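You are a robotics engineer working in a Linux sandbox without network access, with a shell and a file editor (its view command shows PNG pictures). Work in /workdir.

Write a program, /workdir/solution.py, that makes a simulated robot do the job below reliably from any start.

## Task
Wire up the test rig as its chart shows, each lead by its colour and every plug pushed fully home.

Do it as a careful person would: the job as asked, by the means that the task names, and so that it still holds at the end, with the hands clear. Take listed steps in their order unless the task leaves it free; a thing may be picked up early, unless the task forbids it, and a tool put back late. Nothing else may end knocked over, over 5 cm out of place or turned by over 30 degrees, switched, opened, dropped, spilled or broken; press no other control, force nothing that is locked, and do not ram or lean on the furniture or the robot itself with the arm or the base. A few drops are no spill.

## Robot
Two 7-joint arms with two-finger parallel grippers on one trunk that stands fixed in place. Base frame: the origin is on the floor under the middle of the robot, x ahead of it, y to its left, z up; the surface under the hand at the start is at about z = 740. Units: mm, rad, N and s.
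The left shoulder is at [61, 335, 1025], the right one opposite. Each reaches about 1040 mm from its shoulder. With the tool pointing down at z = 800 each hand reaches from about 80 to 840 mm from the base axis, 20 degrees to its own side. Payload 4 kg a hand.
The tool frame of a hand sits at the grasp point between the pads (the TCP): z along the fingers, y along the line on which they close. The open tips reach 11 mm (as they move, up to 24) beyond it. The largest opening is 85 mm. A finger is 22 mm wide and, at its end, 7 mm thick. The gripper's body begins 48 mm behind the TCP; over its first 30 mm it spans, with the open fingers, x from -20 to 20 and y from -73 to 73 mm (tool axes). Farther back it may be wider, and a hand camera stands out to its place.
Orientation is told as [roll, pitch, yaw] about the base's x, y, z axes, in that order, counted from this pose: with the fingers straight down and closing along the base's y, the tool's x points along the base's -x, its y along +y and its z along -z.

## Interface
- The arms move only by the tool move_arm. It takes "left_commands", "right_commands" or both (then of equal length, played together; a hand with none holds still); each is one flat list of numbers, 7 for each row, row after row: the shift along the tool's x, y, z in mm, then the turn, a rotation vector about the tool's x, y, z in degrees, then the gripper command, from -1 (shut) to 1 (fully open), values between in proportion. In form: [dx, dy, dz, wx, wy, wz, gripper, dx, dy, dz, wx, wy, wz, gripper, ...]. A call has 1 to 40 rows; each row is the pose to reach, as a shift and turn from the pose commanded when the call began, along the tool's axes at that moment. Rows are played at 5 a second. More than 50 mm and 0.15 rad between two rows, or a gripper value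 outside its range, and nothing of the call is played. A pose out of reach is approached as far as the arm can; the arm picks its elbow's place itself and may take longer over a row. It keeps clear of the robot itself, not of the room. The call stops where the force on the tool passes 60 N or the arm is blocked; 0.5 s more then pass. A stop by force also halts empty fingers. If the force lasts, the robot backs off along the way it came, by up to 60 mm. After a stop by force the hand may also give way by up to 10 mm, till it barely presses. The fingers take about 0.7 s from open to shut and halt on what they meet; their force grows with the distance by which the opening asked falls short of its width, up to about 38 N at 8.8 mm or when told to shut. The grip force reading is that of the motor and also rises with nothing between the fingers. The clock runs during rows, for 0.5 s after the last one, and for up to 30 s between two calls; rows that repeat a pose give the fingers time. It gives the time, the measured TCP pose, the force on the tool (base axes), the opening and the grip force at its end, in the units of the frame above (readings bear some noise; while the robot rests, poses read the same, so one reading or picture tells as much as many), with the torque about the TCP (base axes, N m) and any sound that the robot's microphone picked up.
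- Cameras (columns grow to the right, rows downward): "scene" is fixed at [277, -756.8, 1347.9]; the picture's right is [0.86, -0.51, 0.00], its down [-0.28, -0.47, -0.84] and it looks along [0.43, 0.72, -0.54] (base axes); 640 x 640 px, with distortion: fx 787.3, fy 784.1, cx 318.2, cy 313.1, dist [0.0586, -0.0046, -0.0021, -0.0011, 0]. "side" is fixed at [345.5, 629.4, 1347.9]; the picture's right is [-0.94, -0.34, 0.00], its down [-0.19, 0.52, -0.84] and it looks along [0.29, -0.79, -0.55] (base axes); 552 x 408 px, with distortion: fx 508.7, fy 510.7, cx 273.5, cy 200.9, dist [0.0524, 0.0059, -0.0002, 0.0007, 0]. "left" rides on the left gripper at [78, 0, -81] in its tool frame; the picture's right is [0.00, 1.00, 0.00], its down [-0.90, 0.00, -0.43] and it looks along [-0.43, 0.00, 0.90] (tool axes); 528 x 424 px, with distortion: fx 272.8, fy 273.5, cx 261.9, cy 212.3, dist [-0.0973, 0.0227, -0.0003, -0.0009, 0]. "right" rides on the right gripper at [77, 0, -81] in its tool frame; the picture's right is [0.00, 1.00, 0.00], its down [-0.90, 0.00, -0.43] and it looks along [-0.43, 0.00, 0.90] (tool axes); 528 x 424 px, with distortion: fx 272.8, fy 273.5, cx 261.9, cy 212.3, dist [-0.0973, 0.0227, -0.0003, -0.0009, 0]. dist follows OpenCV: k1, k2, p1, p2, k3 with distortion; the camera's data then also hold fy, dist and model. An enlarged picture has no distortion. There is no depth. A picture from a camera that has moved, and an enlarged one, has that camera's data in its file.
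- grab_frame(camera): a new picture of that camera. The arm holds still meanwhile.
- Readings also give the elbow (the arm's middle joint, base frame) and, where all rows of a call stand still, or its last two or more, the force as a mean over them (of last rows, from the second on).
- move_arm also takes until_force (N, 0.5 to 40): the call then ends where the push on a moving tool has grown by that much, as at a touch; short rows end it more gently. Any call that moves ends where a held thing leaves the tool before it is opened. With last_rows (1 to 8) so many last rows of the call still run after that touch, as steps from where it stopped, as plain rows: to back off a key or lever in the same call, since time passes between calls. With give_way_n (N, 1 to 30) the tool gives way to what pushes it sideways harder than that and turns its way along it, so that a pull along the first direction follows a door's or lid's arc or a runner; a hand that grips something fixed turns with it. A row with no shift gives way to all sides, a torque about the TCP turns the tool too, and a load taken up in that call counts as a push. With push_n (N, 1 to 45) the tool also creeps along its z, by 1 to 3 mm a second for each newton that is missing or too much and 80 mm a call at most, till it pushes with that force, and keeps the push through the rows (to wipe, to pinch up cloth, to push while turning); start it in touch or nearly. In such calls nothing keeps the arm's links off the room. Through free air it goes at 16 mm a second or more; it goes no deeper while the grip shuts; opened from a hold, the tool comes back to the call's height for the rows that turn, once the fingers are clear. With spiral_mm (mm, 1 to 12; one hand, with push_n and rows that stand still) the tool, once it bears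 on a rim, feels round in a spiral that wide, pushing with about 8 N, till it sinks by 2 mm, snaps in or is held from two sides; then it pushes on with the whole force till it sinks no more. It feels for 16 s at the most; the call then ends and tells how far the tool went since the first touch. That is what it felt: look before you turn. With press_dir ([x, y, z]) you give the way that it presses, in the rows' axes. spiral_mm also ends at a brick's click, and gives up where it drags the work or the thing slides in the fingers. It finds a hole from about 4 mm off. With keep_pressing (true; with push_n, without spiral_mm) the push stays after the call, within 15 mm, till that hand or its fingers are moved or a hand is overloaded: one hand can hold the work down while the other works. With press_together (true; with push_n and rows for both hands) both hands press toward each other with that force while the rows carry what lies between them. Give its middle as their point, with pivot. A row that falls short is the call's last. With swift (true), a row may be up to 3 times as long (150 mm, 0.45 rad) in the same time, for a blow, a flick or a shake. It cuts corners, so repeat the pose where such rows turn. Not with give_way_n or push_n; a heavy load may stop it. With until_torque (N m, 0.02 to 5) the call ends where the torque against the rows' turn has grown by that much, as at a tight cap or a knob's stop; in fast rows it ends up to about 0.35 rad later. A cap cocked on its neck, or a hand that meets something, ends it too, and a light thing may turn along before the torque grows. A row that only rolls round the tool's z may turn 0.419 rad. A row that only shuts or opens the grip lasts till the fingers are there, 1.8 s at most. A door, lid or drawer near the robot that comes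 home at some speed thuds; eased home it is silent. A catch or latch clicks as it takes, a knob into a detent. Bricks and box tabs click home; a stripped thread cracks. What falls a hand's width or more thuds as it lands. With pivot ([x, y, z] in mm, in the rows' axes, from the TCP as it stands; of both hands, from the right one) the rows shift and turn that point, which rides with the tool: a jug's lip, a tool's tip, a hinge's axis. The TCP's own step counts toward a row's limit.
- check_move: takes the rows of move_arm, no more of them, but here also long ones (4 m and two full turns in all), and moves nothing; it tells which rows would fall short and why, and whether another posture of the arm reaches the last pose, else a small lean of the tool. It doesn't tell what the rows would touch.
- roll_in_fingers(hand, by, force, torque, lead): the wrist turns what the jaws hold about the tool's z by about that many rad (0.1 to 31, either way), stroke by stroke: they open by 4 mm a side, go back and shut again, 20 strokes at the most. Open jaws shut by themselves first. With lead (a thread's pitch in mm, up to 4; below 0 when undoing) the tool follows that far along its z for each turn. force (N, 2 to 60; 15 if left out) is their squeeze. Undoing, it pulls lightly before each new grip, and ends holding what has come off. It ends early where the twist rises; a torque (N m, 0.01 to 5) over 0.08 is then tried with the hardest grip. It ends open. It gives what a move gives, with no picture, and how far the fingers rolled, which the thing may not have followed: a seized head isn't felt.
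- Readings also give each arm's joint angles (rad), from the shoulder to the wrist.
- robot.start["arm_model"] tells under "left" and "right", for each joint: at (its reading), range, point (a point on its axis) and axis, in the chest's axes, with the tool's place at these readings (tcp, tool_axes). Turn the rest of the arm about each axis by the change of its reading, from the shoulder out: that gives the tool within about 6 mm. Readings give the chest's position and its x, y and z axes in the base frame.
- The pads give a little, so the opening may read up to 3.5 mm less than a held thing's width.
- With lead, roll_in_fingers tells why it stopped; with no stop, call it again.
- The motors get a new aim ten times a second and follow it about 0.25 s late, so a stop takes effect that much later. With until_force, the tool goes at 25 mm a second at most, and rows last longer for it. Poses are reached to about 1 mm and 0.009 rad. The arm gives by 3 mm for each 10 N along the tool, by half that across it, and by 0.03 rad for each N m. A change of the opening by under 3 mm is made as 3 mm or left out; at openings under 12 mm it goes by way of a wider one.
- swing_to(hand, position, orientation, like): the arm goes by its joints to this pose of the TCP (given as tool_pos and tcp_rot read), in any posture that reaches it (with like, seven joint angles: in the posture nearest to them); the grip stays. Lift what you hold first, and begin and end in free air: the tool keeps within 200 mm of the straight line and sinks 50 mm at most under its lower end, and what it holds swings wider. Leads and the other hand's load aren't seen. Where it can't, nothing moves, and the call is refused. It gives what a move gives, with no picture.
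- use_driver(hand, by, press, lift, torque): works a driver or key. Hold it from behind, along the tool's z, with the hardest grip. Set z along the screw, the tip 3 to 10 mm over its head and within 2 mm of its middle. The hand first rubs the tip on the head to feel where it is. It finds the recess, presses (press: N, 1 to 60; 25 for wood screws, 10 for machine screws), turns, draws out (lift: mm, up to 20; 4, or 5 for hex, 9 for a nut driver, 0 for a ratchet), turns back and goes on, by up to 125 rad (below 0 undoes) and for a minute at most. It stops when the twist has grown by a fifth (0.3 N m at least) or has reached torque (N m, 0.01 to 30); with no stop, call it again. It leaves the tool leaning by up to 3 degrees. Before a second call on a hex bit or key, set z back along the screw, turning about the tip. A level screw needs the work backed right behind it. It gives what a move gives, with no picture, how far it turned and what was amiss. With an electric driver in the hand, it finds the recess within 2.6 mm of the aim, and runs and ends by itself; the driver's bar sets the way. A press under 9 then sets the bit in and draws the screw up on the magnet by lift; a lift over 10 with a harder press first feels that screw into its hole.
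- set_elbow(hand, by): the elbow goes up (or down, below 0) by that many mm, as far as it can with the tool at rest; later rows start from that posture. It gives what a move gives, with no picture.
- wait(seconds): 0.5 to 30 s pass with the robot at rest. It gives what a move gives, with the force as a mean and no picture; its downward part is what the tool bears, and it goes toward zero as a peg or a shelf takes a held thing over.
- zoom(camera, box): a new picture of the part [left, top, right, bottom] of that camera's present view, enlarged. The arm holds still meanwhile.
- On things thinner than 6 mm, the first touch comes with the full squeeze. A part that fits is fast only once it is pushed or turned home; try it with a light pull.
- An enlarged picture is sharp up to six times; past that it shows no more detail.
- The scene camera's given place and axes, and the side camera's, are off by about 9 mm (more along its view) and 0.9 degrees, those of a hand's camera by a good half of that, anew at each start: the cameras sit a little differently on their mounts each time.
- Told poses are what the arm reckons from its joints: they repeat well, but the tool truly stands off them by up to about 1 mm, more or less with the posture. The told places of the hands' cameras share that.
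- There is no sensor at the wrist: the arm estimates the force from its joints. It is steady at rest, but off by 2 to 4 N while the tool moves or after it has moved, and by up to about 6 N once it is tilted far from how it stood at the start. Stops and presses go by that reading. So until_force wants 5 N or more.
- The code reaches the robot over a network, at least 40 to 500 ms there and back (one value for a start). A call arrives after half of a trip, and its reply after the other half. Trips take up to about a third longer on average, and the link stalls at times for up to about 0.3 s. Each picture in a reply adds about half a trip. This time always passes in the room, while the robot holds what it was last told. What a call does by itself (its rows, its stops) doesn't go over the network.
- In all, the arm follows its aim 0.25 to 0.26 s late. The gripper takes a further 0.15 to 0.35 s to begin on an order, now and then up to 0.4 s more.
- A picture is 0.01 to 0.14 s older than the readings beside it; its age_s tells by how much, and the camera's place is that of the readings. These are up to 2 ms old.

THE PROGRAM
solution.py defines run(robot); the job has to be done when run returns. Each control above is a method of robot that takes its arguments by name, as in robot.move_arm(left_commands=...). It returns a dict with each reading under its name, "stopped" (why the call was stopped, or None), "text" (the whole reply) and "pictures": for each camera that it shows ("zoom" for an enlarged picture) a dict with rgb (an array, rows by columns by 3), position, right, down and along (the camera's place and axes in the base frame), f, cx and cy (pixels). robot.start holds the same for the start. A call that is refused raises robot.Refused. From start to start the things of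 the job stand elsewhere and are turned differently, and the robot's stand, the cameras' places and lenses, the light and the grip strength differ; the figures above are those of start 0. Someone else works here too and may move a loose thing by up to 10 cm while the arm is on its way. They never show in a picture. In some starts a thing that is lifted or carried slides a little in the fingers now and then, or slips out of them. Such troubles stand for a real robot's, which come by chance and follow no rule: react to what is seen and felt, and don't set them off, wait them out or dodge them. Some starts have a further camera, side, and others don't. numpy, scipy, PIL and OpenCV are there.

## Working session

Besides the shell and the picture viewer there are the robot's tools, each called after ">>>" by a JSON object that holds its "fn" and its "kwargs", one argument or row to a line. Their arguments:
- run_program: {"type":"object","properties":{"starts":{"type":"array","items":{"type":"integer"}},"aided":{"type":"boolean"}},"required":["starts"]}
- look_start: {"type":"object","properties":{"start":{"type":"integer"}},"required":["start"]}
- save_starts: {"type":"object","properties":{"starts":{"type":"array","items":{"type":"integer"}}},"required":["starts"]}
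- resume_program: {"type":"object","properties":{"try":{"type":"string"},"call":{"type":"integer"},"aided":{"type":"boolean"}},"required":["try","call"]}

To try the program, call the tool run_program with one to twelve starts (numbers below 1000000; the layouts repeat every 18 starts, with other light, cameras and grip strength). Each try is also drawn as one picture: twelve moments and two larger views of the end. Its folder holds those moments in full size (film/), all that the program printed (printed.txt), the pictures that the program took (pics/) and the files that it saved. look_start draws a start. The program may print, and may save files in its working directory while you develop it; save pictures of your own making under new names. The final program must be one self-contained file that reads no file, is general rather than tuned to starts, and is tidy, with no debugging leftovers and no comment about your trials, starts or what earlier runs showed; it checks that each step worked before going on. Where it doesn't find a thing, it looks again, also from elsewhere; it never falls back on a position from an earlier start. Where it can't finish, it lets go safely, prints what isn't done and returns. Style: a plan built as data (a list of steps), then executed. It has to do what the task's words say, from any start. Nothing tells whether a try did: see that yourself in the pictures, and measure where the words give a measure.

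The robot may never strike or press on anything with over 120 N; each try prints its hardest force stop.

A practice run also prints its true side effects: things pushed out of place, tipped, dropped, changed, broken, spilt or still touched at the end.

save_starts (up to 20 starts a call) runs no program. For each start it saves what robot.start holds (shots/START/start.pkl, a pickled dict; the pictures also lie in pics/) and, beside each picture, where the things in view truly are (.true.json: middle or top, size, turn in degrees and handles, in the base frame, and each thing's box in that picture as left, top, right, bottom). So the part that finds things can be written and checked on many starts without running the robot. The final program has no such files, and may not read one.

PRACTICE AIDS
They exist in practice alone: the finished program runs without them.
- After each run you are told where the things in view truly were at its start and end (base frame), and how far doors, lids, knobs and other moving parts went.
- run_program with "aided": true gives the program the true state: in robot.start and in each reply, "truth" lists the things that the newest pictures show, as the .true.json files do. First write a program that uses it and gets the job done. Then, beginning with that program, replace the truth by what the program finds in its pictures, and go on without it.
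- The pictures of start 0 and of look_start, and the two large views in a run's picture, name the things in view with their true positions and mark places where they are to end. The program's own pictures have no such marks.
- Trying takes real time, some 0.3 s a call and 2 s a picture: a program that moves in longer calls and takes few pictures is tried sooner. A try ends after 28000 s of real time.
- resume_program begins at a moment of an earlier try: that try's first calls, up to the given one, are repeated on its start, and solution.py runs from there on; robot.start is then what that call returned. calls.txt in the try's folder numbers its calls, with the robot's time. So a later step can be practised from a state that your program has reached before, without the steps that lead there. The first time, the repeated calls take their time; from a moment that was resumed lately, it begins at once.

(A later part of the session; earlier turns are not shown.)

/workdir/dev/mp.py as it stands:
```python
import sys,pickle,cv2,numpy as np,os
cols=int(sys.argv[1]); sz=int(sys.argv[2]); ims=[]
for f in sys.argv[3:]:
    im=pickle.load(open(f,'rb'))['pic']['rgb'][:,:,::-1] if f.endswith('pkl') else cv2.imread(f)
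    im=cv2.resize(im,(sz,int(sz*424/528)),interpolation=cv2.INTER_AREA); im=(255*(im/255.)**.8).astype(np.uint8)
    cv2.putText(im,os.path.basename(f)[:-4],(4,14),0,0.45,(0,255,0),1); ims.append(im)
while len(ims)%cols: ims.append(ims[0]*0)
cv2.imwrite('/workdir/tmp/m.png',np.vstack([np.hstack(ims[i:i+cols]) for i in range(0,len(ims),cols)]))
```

```bash
cd /workdir; sed -n '400,480p' runs/016_start7/printed.txt | cut -c1-220 | grep -v "^\s*$"; sed -n 378,396p runs/016_start7/calls.txt | cut -c1-250
```

```text
    grip left 26.0 -> 28.1 corner [ 596.8 -103.6  812.3]
    MOVE the left hand fell short of its aim let_go 1347 [('left', array([-10.6,  -5.6,  11.4]), 426, array([ 0.1,  1.3, -1.3,  1.9,  2.3,  1.3,  1.4]))]
setback: the left hand fell short of its aim
[619 s c531 p120] take_stock  [] w 26.4 17.7
    grip left 26.0 -> 26.4 corner [583.9 -81.5 826.5]
    margins [((0.53, 4), 1115), ((0.46, 6), 1244)]
[622 s c533 p120] unplug yellow ['left'] w 26.4 17.7
    MOVE the left hand fell short of its aim unplug 1607 [('left', array([ 10.9,   6.5, -11.3]), 462, array([ 0.1,  1.4, -1.3,  1.8,  2.3,  1.3,  1.4]))]
setback: the left hand fell short of its aim
[626 s c536 p120] take_stock  [] w 22.0 17.7
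    grip left 26.0 -> 28.1 corner [ 596.8 -104.6  813. ]
    MOVE the left hand fell short of its aim let_go 1347 [('left', array([-10.7,  -5.2,  10.6]), 425, array([ 0.1,  1.3, -1.3,  1.9,  2.3,  1.3,  1.4]))]
setback: the left hand fell short of its aim
[632 s c539 p120] take_stock  [] w 26.4 17.7
    grip left 26.0 -> 26.4 corner [583.7 -81.8 827.6]
    margins [((0.53, 4), 1117), ((0.46, 6), 1242)]
[634 s c541 p120] unplug orange ['right'] w 26.4 17.7
    grip right 0 -> 10.4 corner [ 586.7 -184.4  828.1]
      ! c548 ['heard: pop']
    margins [((0.48, 6), 1248), ((0.14, 4), 1009)]
[646 s c548 p120] plug_in orange ['right'] w 26.4 10.4
    ring left [array([0.9, 1.9])]
    ring right [array([0.1, 0.2])]
    held right corner [0.6 0.8 9.6] lean 50.0 agree ['53/65', '56/86'] err [-0.3 -1.3  0.7]
      ! c564 ['heard: snap']
        tip [ 0.2  0.1 -8.9] rot [-0.  -0.5  0.2] F [ 2.   1.3 14. ] cmd [-1.6 -1.  -6.8] 10.4
        tip [  0.1  -0.  -13. ] rot [-0.3 -0.1 -0.1] F [ 2.8 -0.6  0.4] cmd [-1.9 -1.5 -7.4] 10.4
    pressed True 12
    grip right 16.8 -> 16.8 corner [ 585.7 -184.   827.6]
    margins [((0.45, 4), 1238), ((0.16, 4), 1012)]
[664 s c567 p122] inspect  [] w 26.4 16.8
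    standing purple left -0.8 ['35/100', '71/102']
    standing purple right -0.7 ['78/103', '42/102']
    standing green left 1.1 ['72/103', '47/105']
    standing green right -0.9 ['35/100', '74/103']
    standing blue left -1.0 ['64/105', '45/104']
    standing blue right -0.8 ['31/107', '61/104']
    standing yellow right -1.0 ['69/107', '45/103']
    standing orange left 2.5 ['73/104', '46/102']
    standing orange right 2.2 ['67/107', '49/101']
    standing orange left 0.5 ['72/105', '48/104']
    standing orange right 1.8 ['68/108', '45/104']
    elbow left 1339.8 -> 1247.0 [ 0.  -0.2  0. ] [-0.1  1.  -1.8  2.3  1.7  1.6  1.1]
    standing orange right 1.5 ['61/104', '44/92']
setback: not every plug is home
[677 s c579 p130] take_stock  [] w 26.4 16.8
    margins [((0.25, 4), 1187), ((0.05, 4), 1184)]
[677 s c579 p130] unplug orange ['right'] w 26.4 16.8
    grip right 0 -> 10.4 corner [ 586.3 -184.6  828. ]
      ! c586 ['heard: pop']
    margins [((0.39, 6), 1227), ((0.14, 4), 1010)]
[688 s c586 p130] plug_in orange ['right'] w 26.4 10.4
    ring left [array([1., 2.])]
    ring right [array([-0.5,  0.5])]
    held right corner [0.4 0.7 9.5] lean 49.9 agree ['53/64', '51/67'] err [-1.8 -1.7  0.1]
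      ! c604 ['heard: snap']
        tip [ 0.   0.1 -9.2] rot [ 0.1 -0.1 -0.1] F [ 1.  -2.7 12.9] cmd [-0.2  1.3 -6.2] 10.4
        tip [  0.2   0.3 -13.1] rot [ 0.1 -0.1 -0.1] F [2.9 0.1 0.2] cmd [-0.3  1.6 -7. ] 10.4
    pressed True 14
    grip right 16.8 -> 16.8 corner [ 586.4 -184.   828. ]
    margins [((0.46, 4), 1212), ((0.16, 4), 1011)]
[708 s c607 p132] inspect  [] w 26.4 16.8
    standing purple left -0.8 ['32/100', '72/102']
    standing purple right -0.8 ['79/103', '41/103']
    standing green left 1.3 ['72/103', '48/105']
    standing green right -0.8 ['33/100', '75/103']
    standing blue left -1.2 ['65/105', '46/104']
    standing blue right -1.0 ['29/108', '62/104']
    standing yellow right -1.2 ['69/107', '46/103']
    standing orange left 2.6 ['73/104', '48/102']
    standing orange right 2.1 ['68/107', '47/101']
    standing orange left 0.7 ['59/105', '69/104']
    standing orange right 1.5 ['67/108', '46/105']
    standing orange right 1.2 ['61/104', '40/92']
    margins [((0.25, 4), 1213), ((0.06, 4), 1186)]
[719 s c618 p140] stand_clear  [] w 26.4 16.8
    margins [((0.5, 6), 1253), ((0.52, 6), 1258)]
not done: yellow lead at controller B
378 378.6 s move_arm
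379 379.3 s move_arm
380 380.3 s move_arm
381 381.8 s move_arm
382 383.0 s move_arm
383 386.2 s move_arm
384 386.2 s zoom
385 386.4 s check_move
386 389.1 s move_arm
387 389.2 s zoom
388 390.2 s move_arm
389 392.9 s move_arm
390 394.4 s move_arm
391 397.7 s move_arm
392 399.1 s move_arm
393 402.0 s move_arm
394 403.0 s move_arm
395 403.0 s zoom
396 403.9 s check_move
```

```bash
cd /workdir; awk '/pick_up purple/{f=1} f' runs/016_start1/printed.txt | cut -c1-300 | grep -v "^\s*$" | grep -v "margins\|ring \|tip \|standing" | head -90
```

```text
[265 s c251 p60] pick_up purple [] w 16.7 16.7
    line 279 z [742. 742. 742. 742. 742. 742. 742. 742. 742. 742.] grips [(0, 'l', 28, 2), (5, 'l', 28, 2), (6, 'l', 44, 8)]
    cord shift [0. 1. 0.] at [510.7 190.9 742. ]
      ! c257 ["stopped in row 10 (left hand): the force on the tool changed by as much as was asked; the commanded pose now lies on the row's line, as far along as the tool got"]
    grip left 0 -> 0.0 corner [504.3 203.6 741.6]
      ! c259 ['stopped in row 3 (left hand): the held thing left the tool; the commanded pose is now the measured one']
    MOVE stopped in row 3 (left hand): the held thing left the tool; the commanded pose is now the measured one pick_up 1280 [('left', array([ 23.3, -44.8, 193.7]), 507, array([-0.1,  1.2, -1.4,  2. ,  1.7,  1.6,  0.8]))]
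setback: stopped in row 3 (left hand): the held thing left the tool; the commanded pose is now the measured one
[278 s c259 p62] take_stock  [] w 0.0 23.6
[279 s c260 p62] lay_down purple [] w 0.0 23.6
    grip left 26.0 -> 26.0 corner [521.7  36.6 760.1]
[293 s c267 p63] pick_up purple [] w 26.0 23.6
    line 275 z [744. 744. 742. 742. 742. 743. 742. 742. 743. 744.] grips [(0, 'l', 29, 2), (5, 'l', 29, 2), (6, 'l', 44, 8)]
    cord shift [-0.5  0.5  0. ] at [512.  189.4 742.4]
      ! c279 ["stopped in row 10 (left hand): the force on the tool changed by as much as was asked; the commanded pose now lies on the row's line, as far along as the tool got"]
    grip left 0 -> 0.9 corner [503.3 202.9 739.8]
    elbow left 1340.1 -> 1268.0 [-0.2 -0.3 -0.7] [-0.1  1.  -1.6  1.6  1.4  1.8  1.2]
[318 s c283 p68] take_first purple [] w 0.3 23.6
    p69 plugs [(array([  5. , -11.5,  -1.1]), 'tilt', array([-5.8,  0. , 56.7]), 'yaw 9', 'err', array([ 0.2, -1.6, -1.6])), (array([-7.7, 18.1, -2.3]), 'tilt', array([-6.4, -0.2, 56.6]), 'yaw 20', 'err', array([-1.3, -1.7, -0.9]))] true 
    choice  tool z [ 48.6  66.8 -56.3] yaw 54
    p70 plugs [(array([2.3, 0.6, 0. ]), 'tilt', array([-7. , -0.5, 56.6]), 'yaw 3', 'err', array([ 1.3, -1.8, -1.6]))] true 
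    choice  tool z [ 42.3  72.5 -54.4] yaw 59
    grip right 0 -> 10.8 corner [ 568.    -2.9 1015.3]
    grip left 26.0 -> 26.0 corner [ 545.3    9.8 1134.2]
[331 s c292 p70] take_second purple [] w 26.0 10.8
    p71 plugs [(array([-8.6,  4.1, -0.5]), 'tilt', array([-4.3,  5.8, 56.5]), 'yaw 1', 'err', array([-0.2, -0. , -0.1]))] true 
    choice  tool z [ 75.4 -27.7 -59.5] yaw -15
    p72 plugs [(array([ 1.6, -0.3, -0.8]), 'tilt', array([-2.7,  7. , 56.5]), 'yaw -9', 'err', array([ 1.4, -0.2, -0.9]))] true 
    choice  tool z [ 73.9 -30.9 -59.8] yaw -17
    grip left 0 -> 10.8 corner [561.9   6.8 906.3]
[342 s c299 p72] measure_plugs purple [] w 10.8 10.8
    held left corner [ 0.6 -1.3  5.8] lean 55.3 agree ['56/86', '36/58'] err [ 1.3  0.3 -0.5]
    held right corner [0.5 2.7 5.7] lean 54.1 agree ['33/59', '55/86'] err [ 1.4 -1.6 -0.2]
[344 s c304 p76] plug_in purple ['right'] w 10.8 10.8
    elbow right 1223.0 -> 1166.1 [0.9 0.  0.5] [ 0.1  1.2 -1.4  1.7  2.2  1.6  1.4]
    held right corner [-0.5  1.3  6.5] lean 57.3 agree ['33/58', '57/85'] err [ 1.4 -0.3 -0.2]
      ! c323 ['heard: snap']
    pressed True 12
    grip right 17.5 -> 17.7 corner [693.2  10.3 794.1]
[367 s c326 p79] plug_in purple ['left'] w 10.8 17.7
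    held left corner [ 1.1 -0.1  5.8] lean 51.2 agree ['55/69', '41/56'] err [ 0.2  0.3 -0.4]
    held left corner [1.5 0.  5.8] lean 50.5 agree ['61/71', '43/58'] err [ 0.6 -0.1 -0.2]
      ! c344 ['heard: snap']
    pressed True 11
    grip left 17.5 -> 17.7 corner [682.4  76.2 778.2]
[387 s c347 p83] pick_up green [] w 17.7 17.7
    line 278 z [742. 742. 742. 742. 742. 742. 742. 742. 742. 742.] grips [(0, 'l', 17, 2), (5, 'l', 17, 2), (6, 'l', 33, 4)]
    cord shift [-0.5  0.5  0. ] at [710.1 312.8 742. ]
      ! c353 ["stopped in row 10 (left hand): the force on the tool changed by as much as was asked; the commanded pose now lies on the row's line, as far along as the tool got"]
    grip left 0 -> 0.0 corner [704.5 328.1 740.3]
[403 s c356 p85] take_first green [] w 0.0 23.6
      ! c357 ['heard: thud', 'stopped in row 8 (left hand): the held thing left the tool; the commanded pose is now the measured one']
    MOVE stopped in row 8 (left hand): the held thing left the tool; the commanded pose is now the measured one take_first 1355 [('left', array([-0.3,  0.6, -0.2]), 594, array([-0.2,  1.2, -2.2,  1.2,  1.3,  1.7,  2.4])), ('right', array([ 0.6, -0.8, -1.7]), 400, array([-0.5,  1. , -2. ,  2. ,  1.6,
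setback: stopped in row 8 (left hand): the held thing left the tool; the commanded pose is now the measured one
[404 s c357 p85] take_stock  [] w 0.0 26.7
[404 s c357 p85] lay_down green [] w 0.0 26.7
    grip left 26.0 -> 26.0 corner [552.5 159.  760.2]
[417 s c364 p86] pick_up green [] w 26.0 26.7
setback: the green lead is not in sight
[471 s c407 p109] take_stock  [] w 22.9 23.6
[471 s c407 p109] pick_up green [] w 22.9 23.6
    line 121 z [742. 742. 742. 742. 742.] grips [(0, 'r', 44, 10), (5, 'r', 44, 10), (6, 'r', 24, 16)]
    cord shift [ 1.  -0.5  0. ] at [500.4 -66.5 742. ]
      ! c421 ["stopped in row 10 (right hand): the force on the tool changed by as much as was asked; the commanded pose now lies on the row's line, as far along as the tool got"]
    grip right 0 -> 0.9 corner [509.6 -79.5 739.6]
[498 s c424 p115] take_first green [] w 22.9 0.9
    p116 plugs [(array([-1.3, 17.2, 13.5]), 'tilt', array([-3.4, -6.8, 56.5]), 'yaw -5', 'err', array([ 1.9,  0.3, -0. ])), (array([  2.8, -16.6, -13.4]), 'tilt', array([-0.9, -3.8, 56.9]), 'yaw -4', 'err', array([ 4.1, -0. , -0.9]))] true 
    choice  tool z [ 56.4 -56.7 -60. ] yaw -50
    p117 plugs [(array([-0. , -0. ,  0.3]), 'tilt', array([-2.9, -6.9, 56.5]), 'yaw 7', 'err', array([1.6, 0.9, 0.3]))] true 
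    choice  tool z [ 54.4 -60.  -58.6] yaw -52
    grip left 0 -> 10.8 corner [ 564.    12.4 1029.2]
    grip right 26.0 -> 26.0 corner [ 542.    -9.1 1133.9]
[510 s c433 p117] take_second green [] w 10.8 26.0
    elbow right 1348.0 -> 1247.0 [-0.5  0.3 -0.2] [-0.1  1.  -1.6  2.1  1.9  1.5  1.3]
    p118 plugs [(array([-4.8, -8.1, -4.4]), 'tilt', array([ 1.9, -5.1, 56.7]), 'yaw 12', 'err', array([ 2.8, -1.4, -0.9]))] true 
    choice  tool z [ 61.6  42.5 -66.3] yaw 29
    p119 plugs [(array([ 1.4,  0.8, -1.4]), 'tilt', array([ 0.6, -6.8, 56.6]), 'yaw 13', 'err', array([ 1.7, -1.2, -1.4]))] true 
    choice  tool z [ 56.   52.8 -63.8] yaw 37
    p120 plugs [(array([ 1. ,  0.5, -0.4]), 'tilt', array([-0.8, -7.9, 56.4]), 'yaw 9', 'err', array([ 1.1, -1.4, -0.8]))] true 
    choice  tool z [ 55.   55.7 -62.3] yaw 39
    grip right 0 -> 10.8 corner [566.2  -6.9 902.5]
[525 s c443 p120] measure_plugs green [] w 10.8 10.8
    held left corner [-0.9 -1.3  5.6] lean 57.1 agree ['58/83', '37/61'] err [ 1.8 -0.2 -0.6]
    held right corner [2.  2.6 6.3] lean 53.2 agree ['35/60', '55/88'] err [ 1.3 -1.8 -0.9]
[528 s c448 p124] plug_in green ['right'] w 10.8 10.8
    held right corner [0.5 1.  6.6] lean 53.7 agree ['38/61', '52/87'] err [ 0.9 -0.6 -0.5]
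      ! c466 ['heard: snap']
    pressed True 12
    grip right 17.5 -> 17.7 corner [681.4 107.2 778.9]
[548 s c469 p127] plug_in green ['left'] w 10.8 17.7
```

View /workdir/runs/016_start1/film.png

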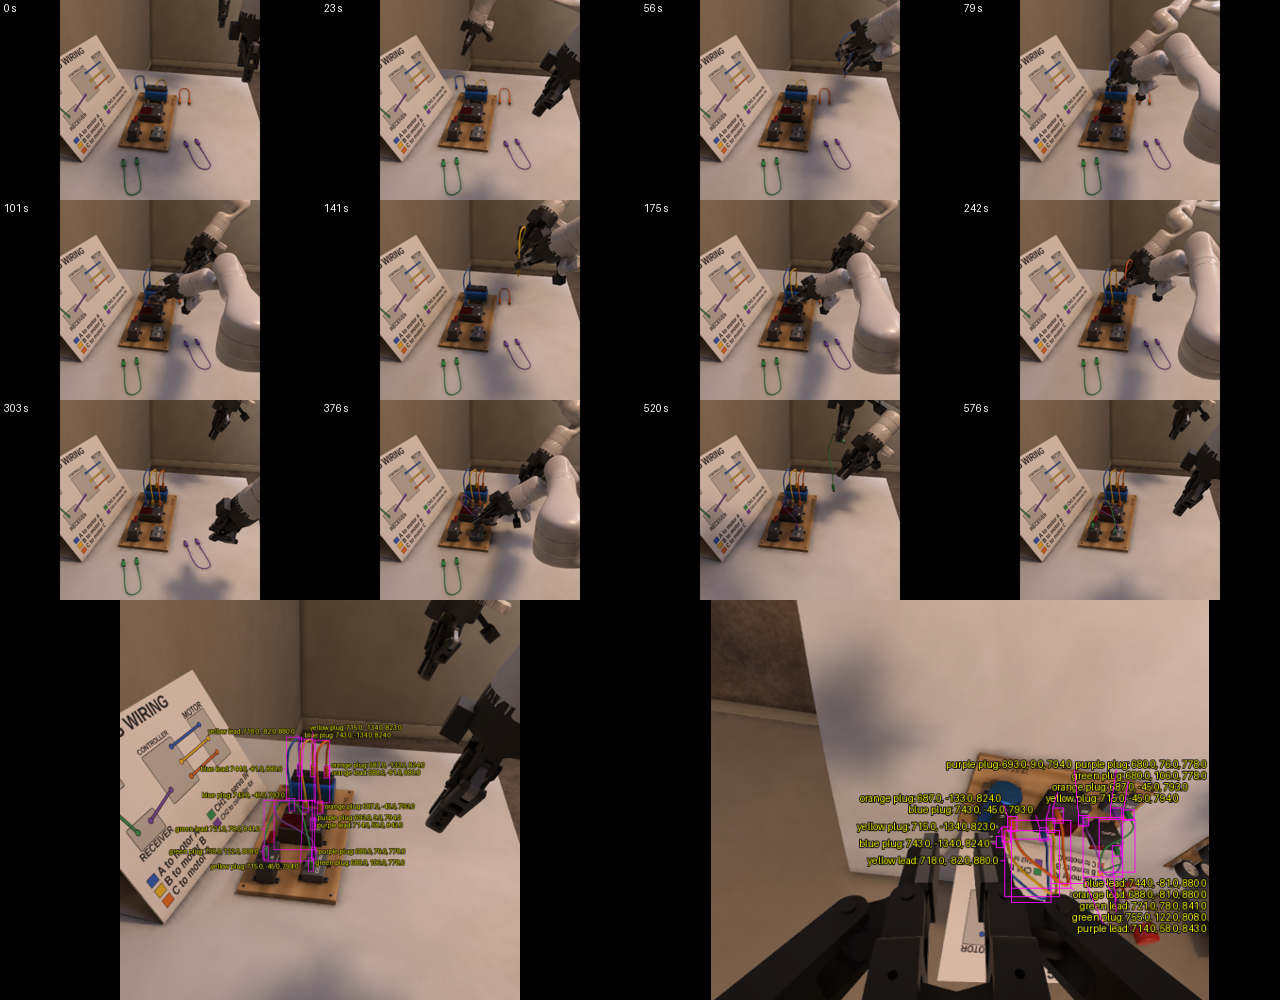

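```bash
cd /workdir; for r in runs/016_*; do echo -n "$r: "; awk '/\] pick_up/{c=$6; f=1} f&&/grip .* 0 ->/{gsub(/[\[\]]/," "); printf "%s w%s z%s | ", substr(c,1,1),$5,$NF; f=0}' $r/printed.txt; echo; done; for r in runs/016_*; do echo -n "$r: "; grep "take_first" $r/printed.txt | grep "^\[" | awk '{a=$(NF-1);b=$NF; printf "%s ", (a<b?a:b)}'; echo; done
```

```text
runs/016_start0: b w3.5 z740.3 | y w3.2 z740.1 | o w3.2 z740.4 | p w0.3 z740.3 | g w0.3 z740.4 | 
runs/016_start1: b w3.1 z739.9 | y w3.1 z739.8 | o w3.1 z739.9 | p w0.0 z741.6 | p w0.9 z739.8 | g w0.0 z740.3 | g w0.9 z739.6 | 
runs/016_start12: b w3.6 z740.5 | y w3.6 z739.9 | o w3.6 z740.2 | p w1.2 z739.6 | g w1.2 z739.2 | 
runs/016_start13: b w3.0 z740.1 | y w3.0 z740. | o w3.4 z761.9 | p w1.5 z741.3 | g w1.5 z740.5 | 
runs/016_start14: b w3.2 z740.3 | y w3.7 z740.2 | o w3.2 z740.4 | p w1.2 z739.9 | g w0.7 z740.4 | 
runs/016_start16: b w3.2 z740.7 | y w3.2 z740.4 | o w3.6 z740.4 | p w1.1 z739.9 | g w1.1 z739.9 | g w0.0 z752.1 | 
runs/016_start2: b w3.2 z740. | y w3.6 z740.3 | o w3.6 z740.2 | p w1.1 z740.5 | g w1.4 z740.5 | 
runs/016_start3: b w3.6 z740. | y w3.6 z740.2 | o w3.6 z740. | p w2.1 z739.9 | g w1.5 z739.9 | 
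runs/016_start5: b w3.2 z740.4 | y w3.2 z740.2 | o w3.2 z740.3 | p w1.5 z739.9 | g w0.8 z739.9 | 
runs/016_start7: b w3.2 z740.1 | o w3.2 z740. | y w3.2 z740.2 | o w2.9 z740.1 | p w0.9 z740.5 | g w0.0 z740.6 | 
runs/016_start0: 3.2 3.2 3.2 0.0 0.0 
runs/016_start1: 3.1 3.1 3.1 0.3 0.0 0.9 
runs/016_start12: 3.6 3.6 3.6 1.2 1.2 1.2 1.2 
runs/016_start13: 3.0 3.0 3.0 3.4 1.5 1.5 
runs/016_start14: 3.7 3.7 3.7 3.2 0.7 0.7 
runs/016_start16: 3.2 3.2 3.2 0.7 0.7 0.0 
runs/016_start2: 3.2 3.6 3.6 1.1 1.4 
runs/016_start3: 3.6 3.6 3.6 1.5 1.1 
runs/016_start5: 3.2 3.2 3.2 0.8 0.8 
runs/016_start7: 3.2 3.2 2.3 0.3 0.0 
```

```bash
cd /workdir; f(){ awk "/$2/{f=1} f" runs/016_start$1/printed.txt | cut -c1-330 | grep -v "^\s*$" | grep -v "margins\|ring \|tip \|standing" | head -$3; echo ======; }; f 12 "take_first purple" 34; f 13 "survey_rig" 9;  f 13 "pick_up orange" 24; f 14 "pick_up yellow" 26
```

```text
[321 s c250 p60] take_first purple [] w 1.2 24.0
    p61 plugs [(array([-1.7, 17.8,  3.9]), 'tilt', array([ -2.7, -14.9,  55. ]), 'yaw 10', 'err', array([-0.6, -0.6,  0.2])), (array([ 7.6, -0.5,  0.6]), 'tilt', array([-0.9, 12.8, 55.5]), 'yaw 10', 'err', array([ 0.5, -0.7, -0.1]))] true 
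    choice  tool z [ 54.6  53.4 -64.5] yaw 55
    p62 plugs [(array([-1.3, 20.6,  3.9]), 'tilt', array([ -7.6, -13.5,  54.9]), 'yaw -11', 'err', array([ 0.5, -0.9,  0.8])), (array([0.6, 0.1, 1.1]), 'tilt', array([-3.5, 14. , 55.1]), 'yaw -8', 'err', array([ 1.3, -1.1,  1. ])), (array([-58.9,  27.9,  28.7]), 'tilt', array([55.9, -9.7, -5.1]), 'yaw -101', 'err', array([-50.9,
    choice  tool z [ 54.4  63.9 -54.4] yaw 58
    p63 plugs [(array([0. , 0.4, 0. ]), 'tilt', array([-2.7, 14.4, 55.1]), 'yaw -18', 'err', array([ 1. , -0.8,  1. ])), (array([ 2.4, 20.6,  2.5]), 'tilt', array([-10. , -12.9,  54.6]), 'yaw -21', 'err', array([ 1.4, -1. ,  0.4]))] true 
    choice  tool z [ 54.8  65.2 -52.5] yaw 58
    grip right 0 -> 21.6 corner [ 558.1    6.5 1017.3]
    grip right 26.0 -> 25.6 corner [ 558.1    6.6 1017.3]
setback: the fingers did not get the purple plug
[344 s c261 p63] take_stock  [] w 1.2 25.6
[344 s c261 p63] take_first purple [] w 1.2 25.6
    p64 plugs [(array([-3.6, 15.7,  3.2]), 'tilt', array([ -2.2, -13.8,  55.3]), 'yaw 10', 'err', array([-0.2, -0.4,  0.5])), (array([ 5.8, -2.5,  1.5]), 'tilt', array([-8.9, 12.1, 55. ]), 'yaw 10', 'err', array([ 0. , -0.6, -0.2]))] true 
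    choice  tool z [ 59.4  60.4 -53. ] yaw 54
    p65 plugs [(array([ 2.4, -0.4,  0.3]), 'tilt', array([-3. , 14.7, 55. ]), 'yaw -14', 'err', array([ 2. , -1. ,  0.1])), (array([ 3.3, 20.1,  2. ]), 'tilt', array([ -9.4, -12.2,  54.9]), 'yaw -18', 'err', array([ 1. , -1. ,  0.7]))] true 
    choice  tool z [ 55.2  64.6 -52.8] yaw 58
    grip right 0 -> 0.0 corner [ 561.2    5.  1017.9]
    grip right 26.0 -> 26.0 corner [ 561.2    4.9 1017.9]
setback: the fingers did not get the purple plug
[359 s c270 p65] take_stock  [] w 1.2 26.0
[359 s c270 p65] take_first purple [] w 1.2 26.0
    p66 plugs [(array([-2.2, 22. , -1.7]), 'tilt', array([-5.8, -0.3, 56.7]), 'yaw 11', 'err', array([-0.7,  0.1,  0.8])), (array([ 3.4, -3.7, -0.8]), 'tilt', array([-5.2, -1.8, 56.7]), 'yaw 9', 'err', array([-0.6, -0.4,  0.7]))] true 
    choice  tool z [ 46.5  68.  -56.7] yaw 55
    p67 plugs [(array([ 1.4, -0. ,  0.2]), 'tilt', array([-6. , -1.8, 56.7]), 'yaw 5', 'err', array([ 0.7, -0.4,  0.8])), (array([-0.1, 26.6, -0.8]), 'tilt', array([-5.9, -1.1, 56.7]), 'yaw 6', 'err', array([1. , 0.4, 0.8]))] true 
    choice  tool z [ 41.8  71.9 -55.6] yaw 58
    grip right 0 -> 11.2 corner [ 560.     0.7 1016. ]
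    grip left 26.0 -> 26.4 corner [ 542.8    9.9 1133.8]
[374 s c279 p67] take_second purple [] w 26.4 11.2
    p68 plugs [(array([-12.7,   4.3,  -2.9]), 'tilt', array([-2. ,  5.6, 56.7]), 'yaw -5', 'err', array([-2. , -0.2,  1.6]))] true 
    choice  tool z [ 69.9 -35.9 -61.8] yaw -22
    p69 plugs [(array([ 2.2,  0. , -0.7]), 'tilt', array([-1.7,  6.8, 56.6]), 'yaw -8', 'err', array([ 0.2, -0. ,  0.8]))] true 
    choice  tool z [ 68.3 -39.3 -61.5] yaw -24
    grip left 0 -> 11.2 corner [557.6   9.4 904.9]
[386 s c286 p69] measure_plugs purple [] w 11.2 10.8
======
[0 s c0 p0] survey_rig  [] w 85.1 85.1
    elbow left 1414.1 -> 1342.0 [ 0.1  0.1 -0.1] [-0.1  0.7 -1.5  1.2  0.8  1.8  2. ]
    elbow left 1255.9 -> 1203.1 [ 0.2  0.2 -0.2] [-0.4  1.1 -1.5  1.7  1.6  0.9  2.4]
setback: the sockets seen do not fit the rig
[40 s c19 p10] take_stock  [] w 85.1 85.1
[40 s c19 p10] survey_rig  [] w 85.1 85.1
    rig [715.4 -96.3 790.7] 0.14777603089191535
blue: motor A to controller A
yellow: motor B to controller B
======
[298 s c189 p54] pick_up orange [] w 16.7 16.7
    line 288 z [745. 745. 744. 744. 756. 772. 772. 764. 753. 746.] grips [(0, 'r', 37, 0), (5, 'r', 37, 0), (6, 'r', 20, 6)]
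    cord shift [1.5 1.5 0. ] at [ 636.7 -293.4  763.7]
    grip right 0 -> 3.4 corner [ 642.4 -303.1  761.9]
[326 s c202 p58] take_first orange [] w 23.9 3.4
    p59 plugs [(array([ -7.2, -16.6,   5.8]), 'tilt', array([ 7. , -4.7, 56.4]), 'yaw -9', 'err', array([-0.1, -0.8,  3.2])), (array([ 4.5, 35.8, 23.9]), 'tilt', array([  8.8, -14. ,  54.5]), 'yaw 1', 'err', array([ 0.4, -0.2,  3.1]))] true 
    choice  tool z [ 38.6 -48.  -78.8] yaw -65
    p60 plugs [(array([-2. , -1.3, -0.3]), 'tilt', array([17.1, -4.7, 54.2]), 'yaw -4', 'err', array([-1.2, -0.8,  2.8]))] true 
    choice  tool z [ 31.9 -45.3 -83.2] yaw -65
    grip left 0 -> 10.3 corner [ 582.7   20.5 1040.4]
    grip right 26.0 -> 26.2 corner [ 543.7   -9.2 1142.1]
[344 s c211 p60] take_second orange [] w 10.3 26.2
    p61 plugs [(array([ -1.4,  10.1, -15.8]), 'tilt', array([-12.3,  -5.7,  55.4]), 'yaw -4', 'err', array([-0.9, -2. ,  2.5])), (array([41. , -9.4, 57.8]), 'tilt', array([-15.3,  -4.8,  54.7]), 'yaw 6', 'err', array([-5.6, -1.9,  3.1]))] true 
    choice  tool z [ 47.1  70.1 -53.5] yaw 52
    p62 plugs [(array([-1.4, -0.7,  0.2]), 'tilt', array([-13. ,  -9.1,  54.7]), 'yaw -5', 'err', array([-2.1, -3. ,  2.7]))] true 
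    choice  tool z [ 48.   72.  -50.1] yaw 52
    grip right 0 -> 10.3 corner [513.7 -29.4 943.6]
[357 s c218 p62] measure_plugs orange [] w 10.3 10.3
    held left corner [-2.2 -0.8  7.6] lean 55.7 agree ['58/86', '60/72'] err [ 0.9 -1.   2.9]
    held right corner [0.2 2.7 7.7] lean 46.9 agree ['49/68', '63/84'] err [ 1.  -2.2  3.2]
[359 s c223 p66] plug_in orange ['right'] w 10.3 10.3
    held right corner [-0.5  1.9  7.1] lean 47.0 agree ['50/65', '57/83'] err [ 0.8 -2.3  2.2]
      ! c241 ['heard: snap']
    pressed True 12
======
[119 s c98 p27] pick_up yellow [] w 16.8 16.8
    line 311 z [742. 742. 742. 742. 742. 742. 742. 742. 742. 742. 742.] grips [(0, 'r', -16, 0), (5, 'r', -16, 0), (6, 'r', -35, 6)]
    cord shift [ 0.5 -2.   0. ] at [ 607.1 -482.8  742. ]
      ! c104 ["stopped in row 10 (right hand): the force on the tool changed by as much as was asked; the commanded pose now lies on the row's line, as far along as the tool got"]
    grip right 0 -> 3.7 corner [ 602.5 -499.6  740.2]
[137 s c107 p29] take_first yellow [] w 23.9 3.7
    p30 plugs [(array([-54.3, -30.9,  12.1]), 'tilt', array([15. , -0.1, 55. ]), 'yaw 8', 'err', array([-1.2, -0.5,  1.4])), (array([-54. ,   5.4,  11.1]), 'tilt', array([18.5,  0.2, 53.9]), 'yaw -2', 'err', array([-2.8, -0.2,  2.3])), (array([116.9,  13.2,  37.9]), 'tilt', array([ 9.2,  2.8, 56.2]), 'yaw 3', 'err', array([167.3
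    choice  tool z [ 34.5 -75.4 -55.9] yaw -65
    MOVE the hands would touch take 1328 [('left', array([121.3, -79.5,   9.8]), 539, array([-0.4,  1.2, -2.2,  2. ,  1.7,  1.4,  2.2]))]
setback: the hands would touch
[141 s c110 p30] take_stock  [] w 26.9 3.7
[141 s c110 p30] take_first yellow [] w 26.9 3.7
    p31 plugs [(array([ 1.2,  2.8, -0.4]), 'tilt', array([-0.1,  1.2, 57. ]), 'yaw -2', 'err', array([2.6, 0.1, 0.1])), (array([ -4.6, -34.5,   2.2]), 'tilt', array([-1.4,  0.6, 57. ]), 'yaw -5', 'err', array([-0.5, -0.6,  1.7]))] true 
    choice  tool z [ 53.3 -55.2 -64.1] yaw -45
    p32 plugs [(array([-1.8,  0.3,  0.6]), 'tilt', array([-1.2,  1.2, 57. ]), 'yaw 0', 'err', array([-0.1, -0.4,  0.7]))] true 
    choice  tool z [ 54.3 -56.1 -62.5] yaw -45
    grip left 0 -> 10.3 corner [ 556.6    2.3 1017. ]
    grip right 26.0 -> 26.5 corner [ 544.   -10.  1141.9]
[153 s c119 p32] take_second yellow [] w 10.3 26.5
    p33 plugs [(array([  2.3,   1.3, -10.1]), 'tilt', array([-12.8,   3.9,  55.4]), 'yaw 7', 'err', array([ 1.8, -0.5,  0.2]))] true 
    choice  tool z [ 54.8  64.8 -52.9] yaw 52
    p34 plugs [(array([-2.7,  0.4,  0.6]), 'tilt', array([-13.9,   5.4,  55. ]), 'yaw 1', 'err', array([-1.2, -0.4,  0.8]))] true 
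    choice  tool z [ 44.6  73.3 -51.3] yaw 62
    p35 plugs [(array([0.8, 0. , 0.6]), 'tilt', array([-9. ,  7.8, 55.7]), 'yaw -4', 'err', array([-0.1, -0.2,  1.5]))] true 
    choice  tool z [ 43.5  70.3 -56.2] yaw 62
    p36 plugs [(array([ 0.1, -0.2, -0.7]), 'tilt', array([-12.3,   7.7,  55.1]), 'yaw 8', 'err', array([-0.3, -0.3,  0.8]))] true 
======
```

```bash
cd /workdir; f(){ awk "/$2/{f=1} f" runs/016_start$1/printed.txt | cut -c1-330 | grep -v "^\s*$" | grep -v "ring \|tip \|standing" | head -$3; echo ======; }; f 16 "measure_plugs green" 95
```

```text
[453 s c334 p80] measure_plugs green [] w 11.2 10.8
    held left corner [-0.5 -0.7  5.5] lean 57.2 agree ['42/63', '27/61'] err [ 1.2 -0.2  0.5]
    held right corner [-1.2  1.3  6.3] lean 53.2 agree ['27/64', '56/84'] err [ 1.3 -1.3  0.9]
    margins [((0.47, 4), 1231), ((0.46, 4), 1240)]
[456 s c339 p84] plug_in green ['right'] w 11.2 10.8
      ! c342 ['heard: thud', 'stopped in row 3 (left hand): the held thing left the tool; the commanded pose is now the measured one']
    MOVE stopped in row 3 (left hand): the held thing left the tool; the commanded pose is now the measured one bring_over 1448 [('right', array([ 4.6, -0.4,  0.5]), 558, array([ 0.6,  1.3, -1.1,  1.4,  2.1,  1.6,  1.1])), ('left', array([1.3, 0.3, 1.8]), 259, array([-1.2,  1.6, -1.6,  2.5,  2.3,  0.9,  2.2]))]
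setback: stopped in row 3 (left hand): the held thing left the tool; the commanded pose is now the measured one
[463 s c342 p85] take_stock  [] w 0.0 10.8
    grip left 26.0 -> 25.9 corner [537.2 290.5 847.1]
    margins [((0.02, 4), 1014), ((0.37, 6), 1134)]
[468 s c345 p85] take_second green [] w 25.9 10.8
      ! c346 ['left hand out of reach, approached as far as the arm can: row 6 (row 6: joint 4 at its end (1 is at the shoulder); short by 9.0 mm and 0.017 rad)']
    MOVE the left hand fell short of its aim take_second 1375 [('right', array([   1.6, -153.6,  197.5]), 624, array([ 0.4,  1.2, -1.3,  1.5,  1.9,  1.5,  1.3])), ('left', array([  41.5, -342.1,  107.8]), 366, array([-1.5,  1.5, -1.5,  2.5,  2.2,  0.7,  2.3]))]
setback: the left hand fell short of its aim
[472 s c347 p85] take_stock  [] w 25.9 10.8
    margins [((0.0, 4), 1074), ((0.5, 6), 1190)]
[472 s c347 p85] take_second green [] w 25.9 10.8
      ! c348 ['left hand out of reach, approached as far as the arm can: row 7 (row 7: joint 4 at its end (1 is at the shoulder); short by 30.0 mm and 0.017 rad)']
    MOVE the left hand fell short of its aim take_second 1375 [('right', array([   0.9, -117.7,  152.6]), 624, array([ 0.2,  1.1, -1.5,  1.5,  1.8,  1.5,  1.4])), ('left', array([  67.1, -376.3,  122.3]), 366, array([-1.7,  1.5, -1.5,  2.5,  2.1,  0.6,  2.5]))]
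setback: the left hand fell short of its aim
[476 s c349 p85] take_stock  [] w 25.9 10.8
    grip left 26.0 -> 25.9 corner [447.9 390.1 836.7]
    margins [((-0.0, 4), 1059), ((0.55, 6), 1217)]
[479 s c351 p85] take_second green [] w 25.9 10.8
      ! c352 ['left hand out of reach, approached as far as the arm can: row 7 (row 7: joint 4 at its end (1 is at the shoulder); short by 18.0 mm and 0.017 rad)']
    MOVE the left hand fell short of its aim take_second 1375 [('right', array([  0.5, -92.7, 119.9]), 624, array([ 0.1,  1.1, -1.6,  1.5,  1.6,  1.5,  1.5])), ('left', array([ 113.8, -411.9,  111.1]), 366, array([-1.9,  1.4, -1.5,  2.5,  1.8,  0.5,  2.8]))]
setback: the left hand fell short of its aim
[484 s c353 p85] take_stock  [] w 25.9 10.8
    margins [((-0.0, 4), 1104), ((0.56, 6), 1228)]
[484 s c353 p85] lay_down green [] w 25.9 10.8
    elbow left 1365.9 -> 1283.9 [ 0.   0.  -0.2] [-0.5  0.9 -1.7  1.4  1.   1.7  2.1]
    grip right 26.0 -> 25.6 corner [450.9 -73.1 759.8]
    margins [((0.33, 6), 1236), ((0.54, 6), 1205)]
[502 s c361 p86] pick_up green [] w 25.9 25.6
    line 270 z [744. 744. 744. 747. 751. 753. 752. 748. 745.] grips [(25, 'l', -43, 16), (26, 'r', -43, 16), (30, 'l', -33, 22)]
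    cord shift [ 0.  -1.5  0. ] at [521.2   0.5 750.1]
      ! c371 ["stopped in row 9 (right hand): the force on the tool changed by as much as was asked; the commanded pose now lies on the row's line, as far along as the tool got"]
    grip right 0 -> 0.0 corner [526.7   7.4 752.1]
    margins [((0.59, 6), 1275), ((0.26, 6), 1185)]
[526 s c374 p90] take_first green [] w 22.7 0.0
    p91 plugs [(array([ -4.5, -32.4,  15.5]), 'tilt', array([-4.6,  2.3, 56.8]), 'yaw -26', 'err', array([0.7, 0.4, 1. ])), (array([-41.9,  -1.4,  35.5]), 'tilt', array([-53.5,   6.1,  18.6]), 'yaw -58', 'err', array([-41.4,  31.7,  17.3]))] true 
    choice  tool z [ 26.4 -77.7 -57.2] yaw -71
    p92 plugs [(array([-0.6, -0.1,  0.5]), 'tilt', array([-5.6,  1.8, 56.7]), 'yaw -10', 'err', array([-0.2,  0.7,  1.5]))] true 
    choice  tool z [ 23.9 -79.  -56.4] yaw -72
    grip left 0 -> 11.2 corner [ 528.1  -19.3 1033.2]
    grip right 26.0 -> 25.9 corner [ 545.1  -10.  1139.8]
    margins [((0.15, 7), 1113), ((0.43, 7), 1272)]
[543 s c383 p92] take_second green [] w 11.2 25.9
    elbow right 1344.0 -> 1241.9 [-0.1  0.2 -0.1] [-0.1  1.  -1.7  2.1  1.9  1.6  1.3]
    p93 plugs [(array([-40.1,  25.8,  30.2]), 'tilt', array([-52.1,  -6. ,  22.5]), 'yaw -42', 'err', array([-52.2,  -8.2,  19.4]))] true 
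    choice  tool z [99.1 12.7 -4.7] yaw 6
    p94 plugs [] true [array([  6.1,  30.9, 146.3]), array([ -9.7,  50.3, -23.7])]
    p95 plugs [(array([ 70.8,  53.9, -13.2]), 'tilt', array([-36.9, -18.7,  39.2]), 'yaw -21', 'err', array([ 58.2,  12. , -21.4]))] true 
    choice  tool z [ 94.7  27.3 -17.2] yaw 12
    elbow right 1415.2 -> 1238.0 [-0.2  0.2 -0.4] [-0.1  1.1 -1.7  2.1  1.9  1.6  1.3]
    p96 plugs [] true [array([ -5. , -85.4, 189.7]), array([ -9.7, -38.2,  16.7])]
    p97 plugs [(array([-34.2,  33.5,  29.3]), 'tilt', array([-51.3, -10.8,  22.3]), 'yaw -47', 'err', array([-58.3, -13. ,  21.4]))] true 
    choice  tool z [99.  11.1 -8.5] yaw 4
    elbow right 1372.1 -> 1236.8 [ 0.1  0.3 -1. ] [-0.1  1.1 -1.7  2.1  1.9  1.6  1.3]
    p98 plugs [] true [array([ 15.2,  23.1, 147.2]), array([ -2.5,  52.4, -24.8])]
    p99 plugs [(array([24.2, 40.7,  5.6]), 'tilt', array([-1.6, 47.8, 31. ]), 'yaw 7', 'err', array([ 7.2,  0.3, -1.4])), (array([-34.8,  33.9,  28.8]), 'tilt', array([-51.3, -10.3,  22.6]), 'yaw -46', 'err', array([-56.6, -12.2,  21. ]))] true 
    choice  tool z [ 80.   -3.9 -59.8] yaw 30
    elbow right 1420.9 -> 1250.0 [ 0.3  0.3 -0.1] [-0.1  1.  -1.6  2.1  1.9  1.5  1.3]
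    p100 plugs [(array([-5.9,  0.1,  3.2]), 'tilt', array([17.9, 47.1, 26.7]), 'yaw -12', 'err', array([ 1.7, -1.6,  1.3]))] true 
    choice  tool z [ 76.2 -11.9 -63.6] yaw 34
    grip right 0 -> 11.2 corner [573.7  46.9 915.1]
    margins [((0.48, 6), 1277), ((0.16, 6), 1182)]
[590 s c406 p100] measure_plugs green [] w 11.2 11.2
    held left corner [-2.8 -0.7  7.8] lean 55.6 agree ['48/68', '49/74'] err [0.8 0.  0.9]
    held right corner [-0.   1.4  8.9] lean 72.4 agree ['43/75', '68/89'] err [ 2.  -0.9  0.2]
    grip right 26.0 -> 25.9 corner [ 555.9  -55.2 1000.5]
setback: the green plug sits badly in the right hand
[599 s c413 p104] take_stock  [] w 10.8 25.9
    margins [((0.48, 4), 1235), ((0.36, 4), 1191)]
[599 s c413 p104] take_second green [] w 10.8 25.9
    p105 plugs [(array([ 17.9,  49.2, -14.3]), 'tilt', array([14.2,  7.7, 54.7]), 'yaw -32', 'err', array([ 8.8,  1.9, -4. ]))] true 
    choice  tool z [ 59.  -33.2 -73.6] yaw -13
    p106 plugs [(array([-3.7, -3. ,  5. ]), 'tilt', array([-19. ,  -5.1,  53.5]), 'yaw 32', 'err', array([0.9, 0.3, 0.9]))] true 
    choice  tool z [ 84.9  38.  -36.6] yaw 26
    p107 plugs [(array([ 1.3, -3.5, -0.8]), 'tilt', array([-19.5,   9.4,  52.7]), 'yaw -15', 'err', array([ 1.8, -2.7, -0. ]))] true 
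    choice  tool z [ 85.8  39.9 -32.5] yaw 26
    elbow right 1275.9 -> 1169.9 [ 0.5 -0.3 -0.1] [ 0.1  1.2 -1.3  2.3  2.6  1.7  1.1]
    p108 plugs [(array([0.2, 0.3, 0.2]), 'tilt', array([-20.4,   8.1,  52.6]), 'yaw -11', 'err', array([ 2.1, -2.3,  0.1]))] true 
    choice  tool z [ 85.9  40.1 -31.9] yaw 26
    grip right 0 -> 10.8 corner [567.5  47.9 899. ]
    margins [((0.49, 6), 1281), ((0.21, 4), 1143)]
[620 s c425 p108] measure_plugs green [] w 10.8 10.8
    held left corner [-3.  -1.   7.8] lean 55.2 agree ['54/86', '41/74'] err [0.7 0.4 0.9]
    held right corner [2.8 1.  6.6] lean 51.7 agree ['24/62', '61/91'] err [ 1.6 -0.9  0.1]
    margins [((0.38, 4), 1238), ((0.51, 4), 1293)]
[623 s c430 p112] plug_in green ['right'] w 10.8 10.8
    elbow right 1215.9 -> 1152.2 [-0.1  0.3 -0.1] [ 0.5  1.3 -1.4  1.4  2.1  1.7  1.2]
    held right corner [ 4.  -0.5  6.5] lean 52.8 agree ['46/69', '61/79'] err [ 0.1 -0.1  0.2]
      ! c448 ['heard: snap']
======
```

```bash
cd /workdir; python3 dev/mp.py 3 500 runs/016_start16/09[1359]_*.pkl runs/016_start14/030_*.pkl runs/016_start12/063_*.pkl; for r in runs/016_*; do awk -v r=$r '/^\[/{s=$5" "$6" "$7} /margins/{t=$0; gsub(/[\[\](),]/," "); if ($2<0.15||$5<0.15) print r,s,t}' $r/printed.txt; done | cut -c10-120
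```

```text
start1 survey_rig [] w     margins [((0.13, 7), 1176), ((0.11, 7), 1171)]
start12 plug_in purple ['right']     margins [((0.08, 4), 1080), ((0.23, 6), 1099)]
start12 plug_in green ['right']     margins [((0.1, 4), 1004), ((0.29, 6), 1081)]
start13 take_stock [] w     margins [((0.02, 4), 1165), ((0.07, 7), 1154)]
start13 survey_rig [] w     margins [((0.07, 7), 1176), ((0.08, 7), 1133)]
start13 take_first orange []     margins [((0.11, 7), 1176), ((0.42, 7), 1278)]
start14 plug_in yellow ['left']     margins [((0.56, 6), 1031), ((0.1, 7), 1219)]
start14 plug_in green ['right']     margins [((0.06, 4), 1080), ((0.31, 6), 1141)]
start16 plug_in purple ['right']     margins [((0.06, 4), 1057), ((0.3, 6), 1105)]
start16 plug_in purple ['left']     margins [((0.14, 6), 1094), ((0.25, 4), 1251)]
start16 take_stock [] w     margins [((0.02, 4), 1014), ((0.37, 6), 1134)]
start16 take_stock [] w     margins [((0.0, 4), 1074), ((0.5, 6), 1190)]
start16 take_stock [] w     margins [((-0.0, 4), 1059), ((0.55, 6), 1217)]
start16 take_stock [] w     margins [((-0.0, 4), 1104), ((0.56, 6), 1228)]
start2 survey_rig [] w     margins [((0.26, 6), 1208), ((-0.46, 2), 1186)]
start7 plug_in orange ['right']     margins [((0.46, 6), 1080), ((0.13, 4), 1094)]
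start7 plug_in purple ['right']     margins [((0.12, 4), 1106), ((0.34, 6), 1147)]
start7 take_stock [] w     margins [((0.01, 4), 1022), ((0.2, 6), 1133)]
start7 plug_in green ['right']     margins [((0.1, 4), 1014), ((0.21, 6), 1124)]
start7 take_stock [] w     margins [((0.26, 4), 1182), ((0.05, 4), 1197)]
start7 unplug orange ['right']     margins [((0.48, 6), 1248), ((0.14, 4), 1009)]
start7 take_stock [] w     margins [((0.25, 4), 1187), ((0.05, 4), 1184)]
start7 unplug orange ['right']     margins [((0.39, 6), 1227), ((0.14, 4), 1010)]
start7 inspect [] w     margins [((0.25, 4), 1213), ((0.06, 4), 1186)]
```

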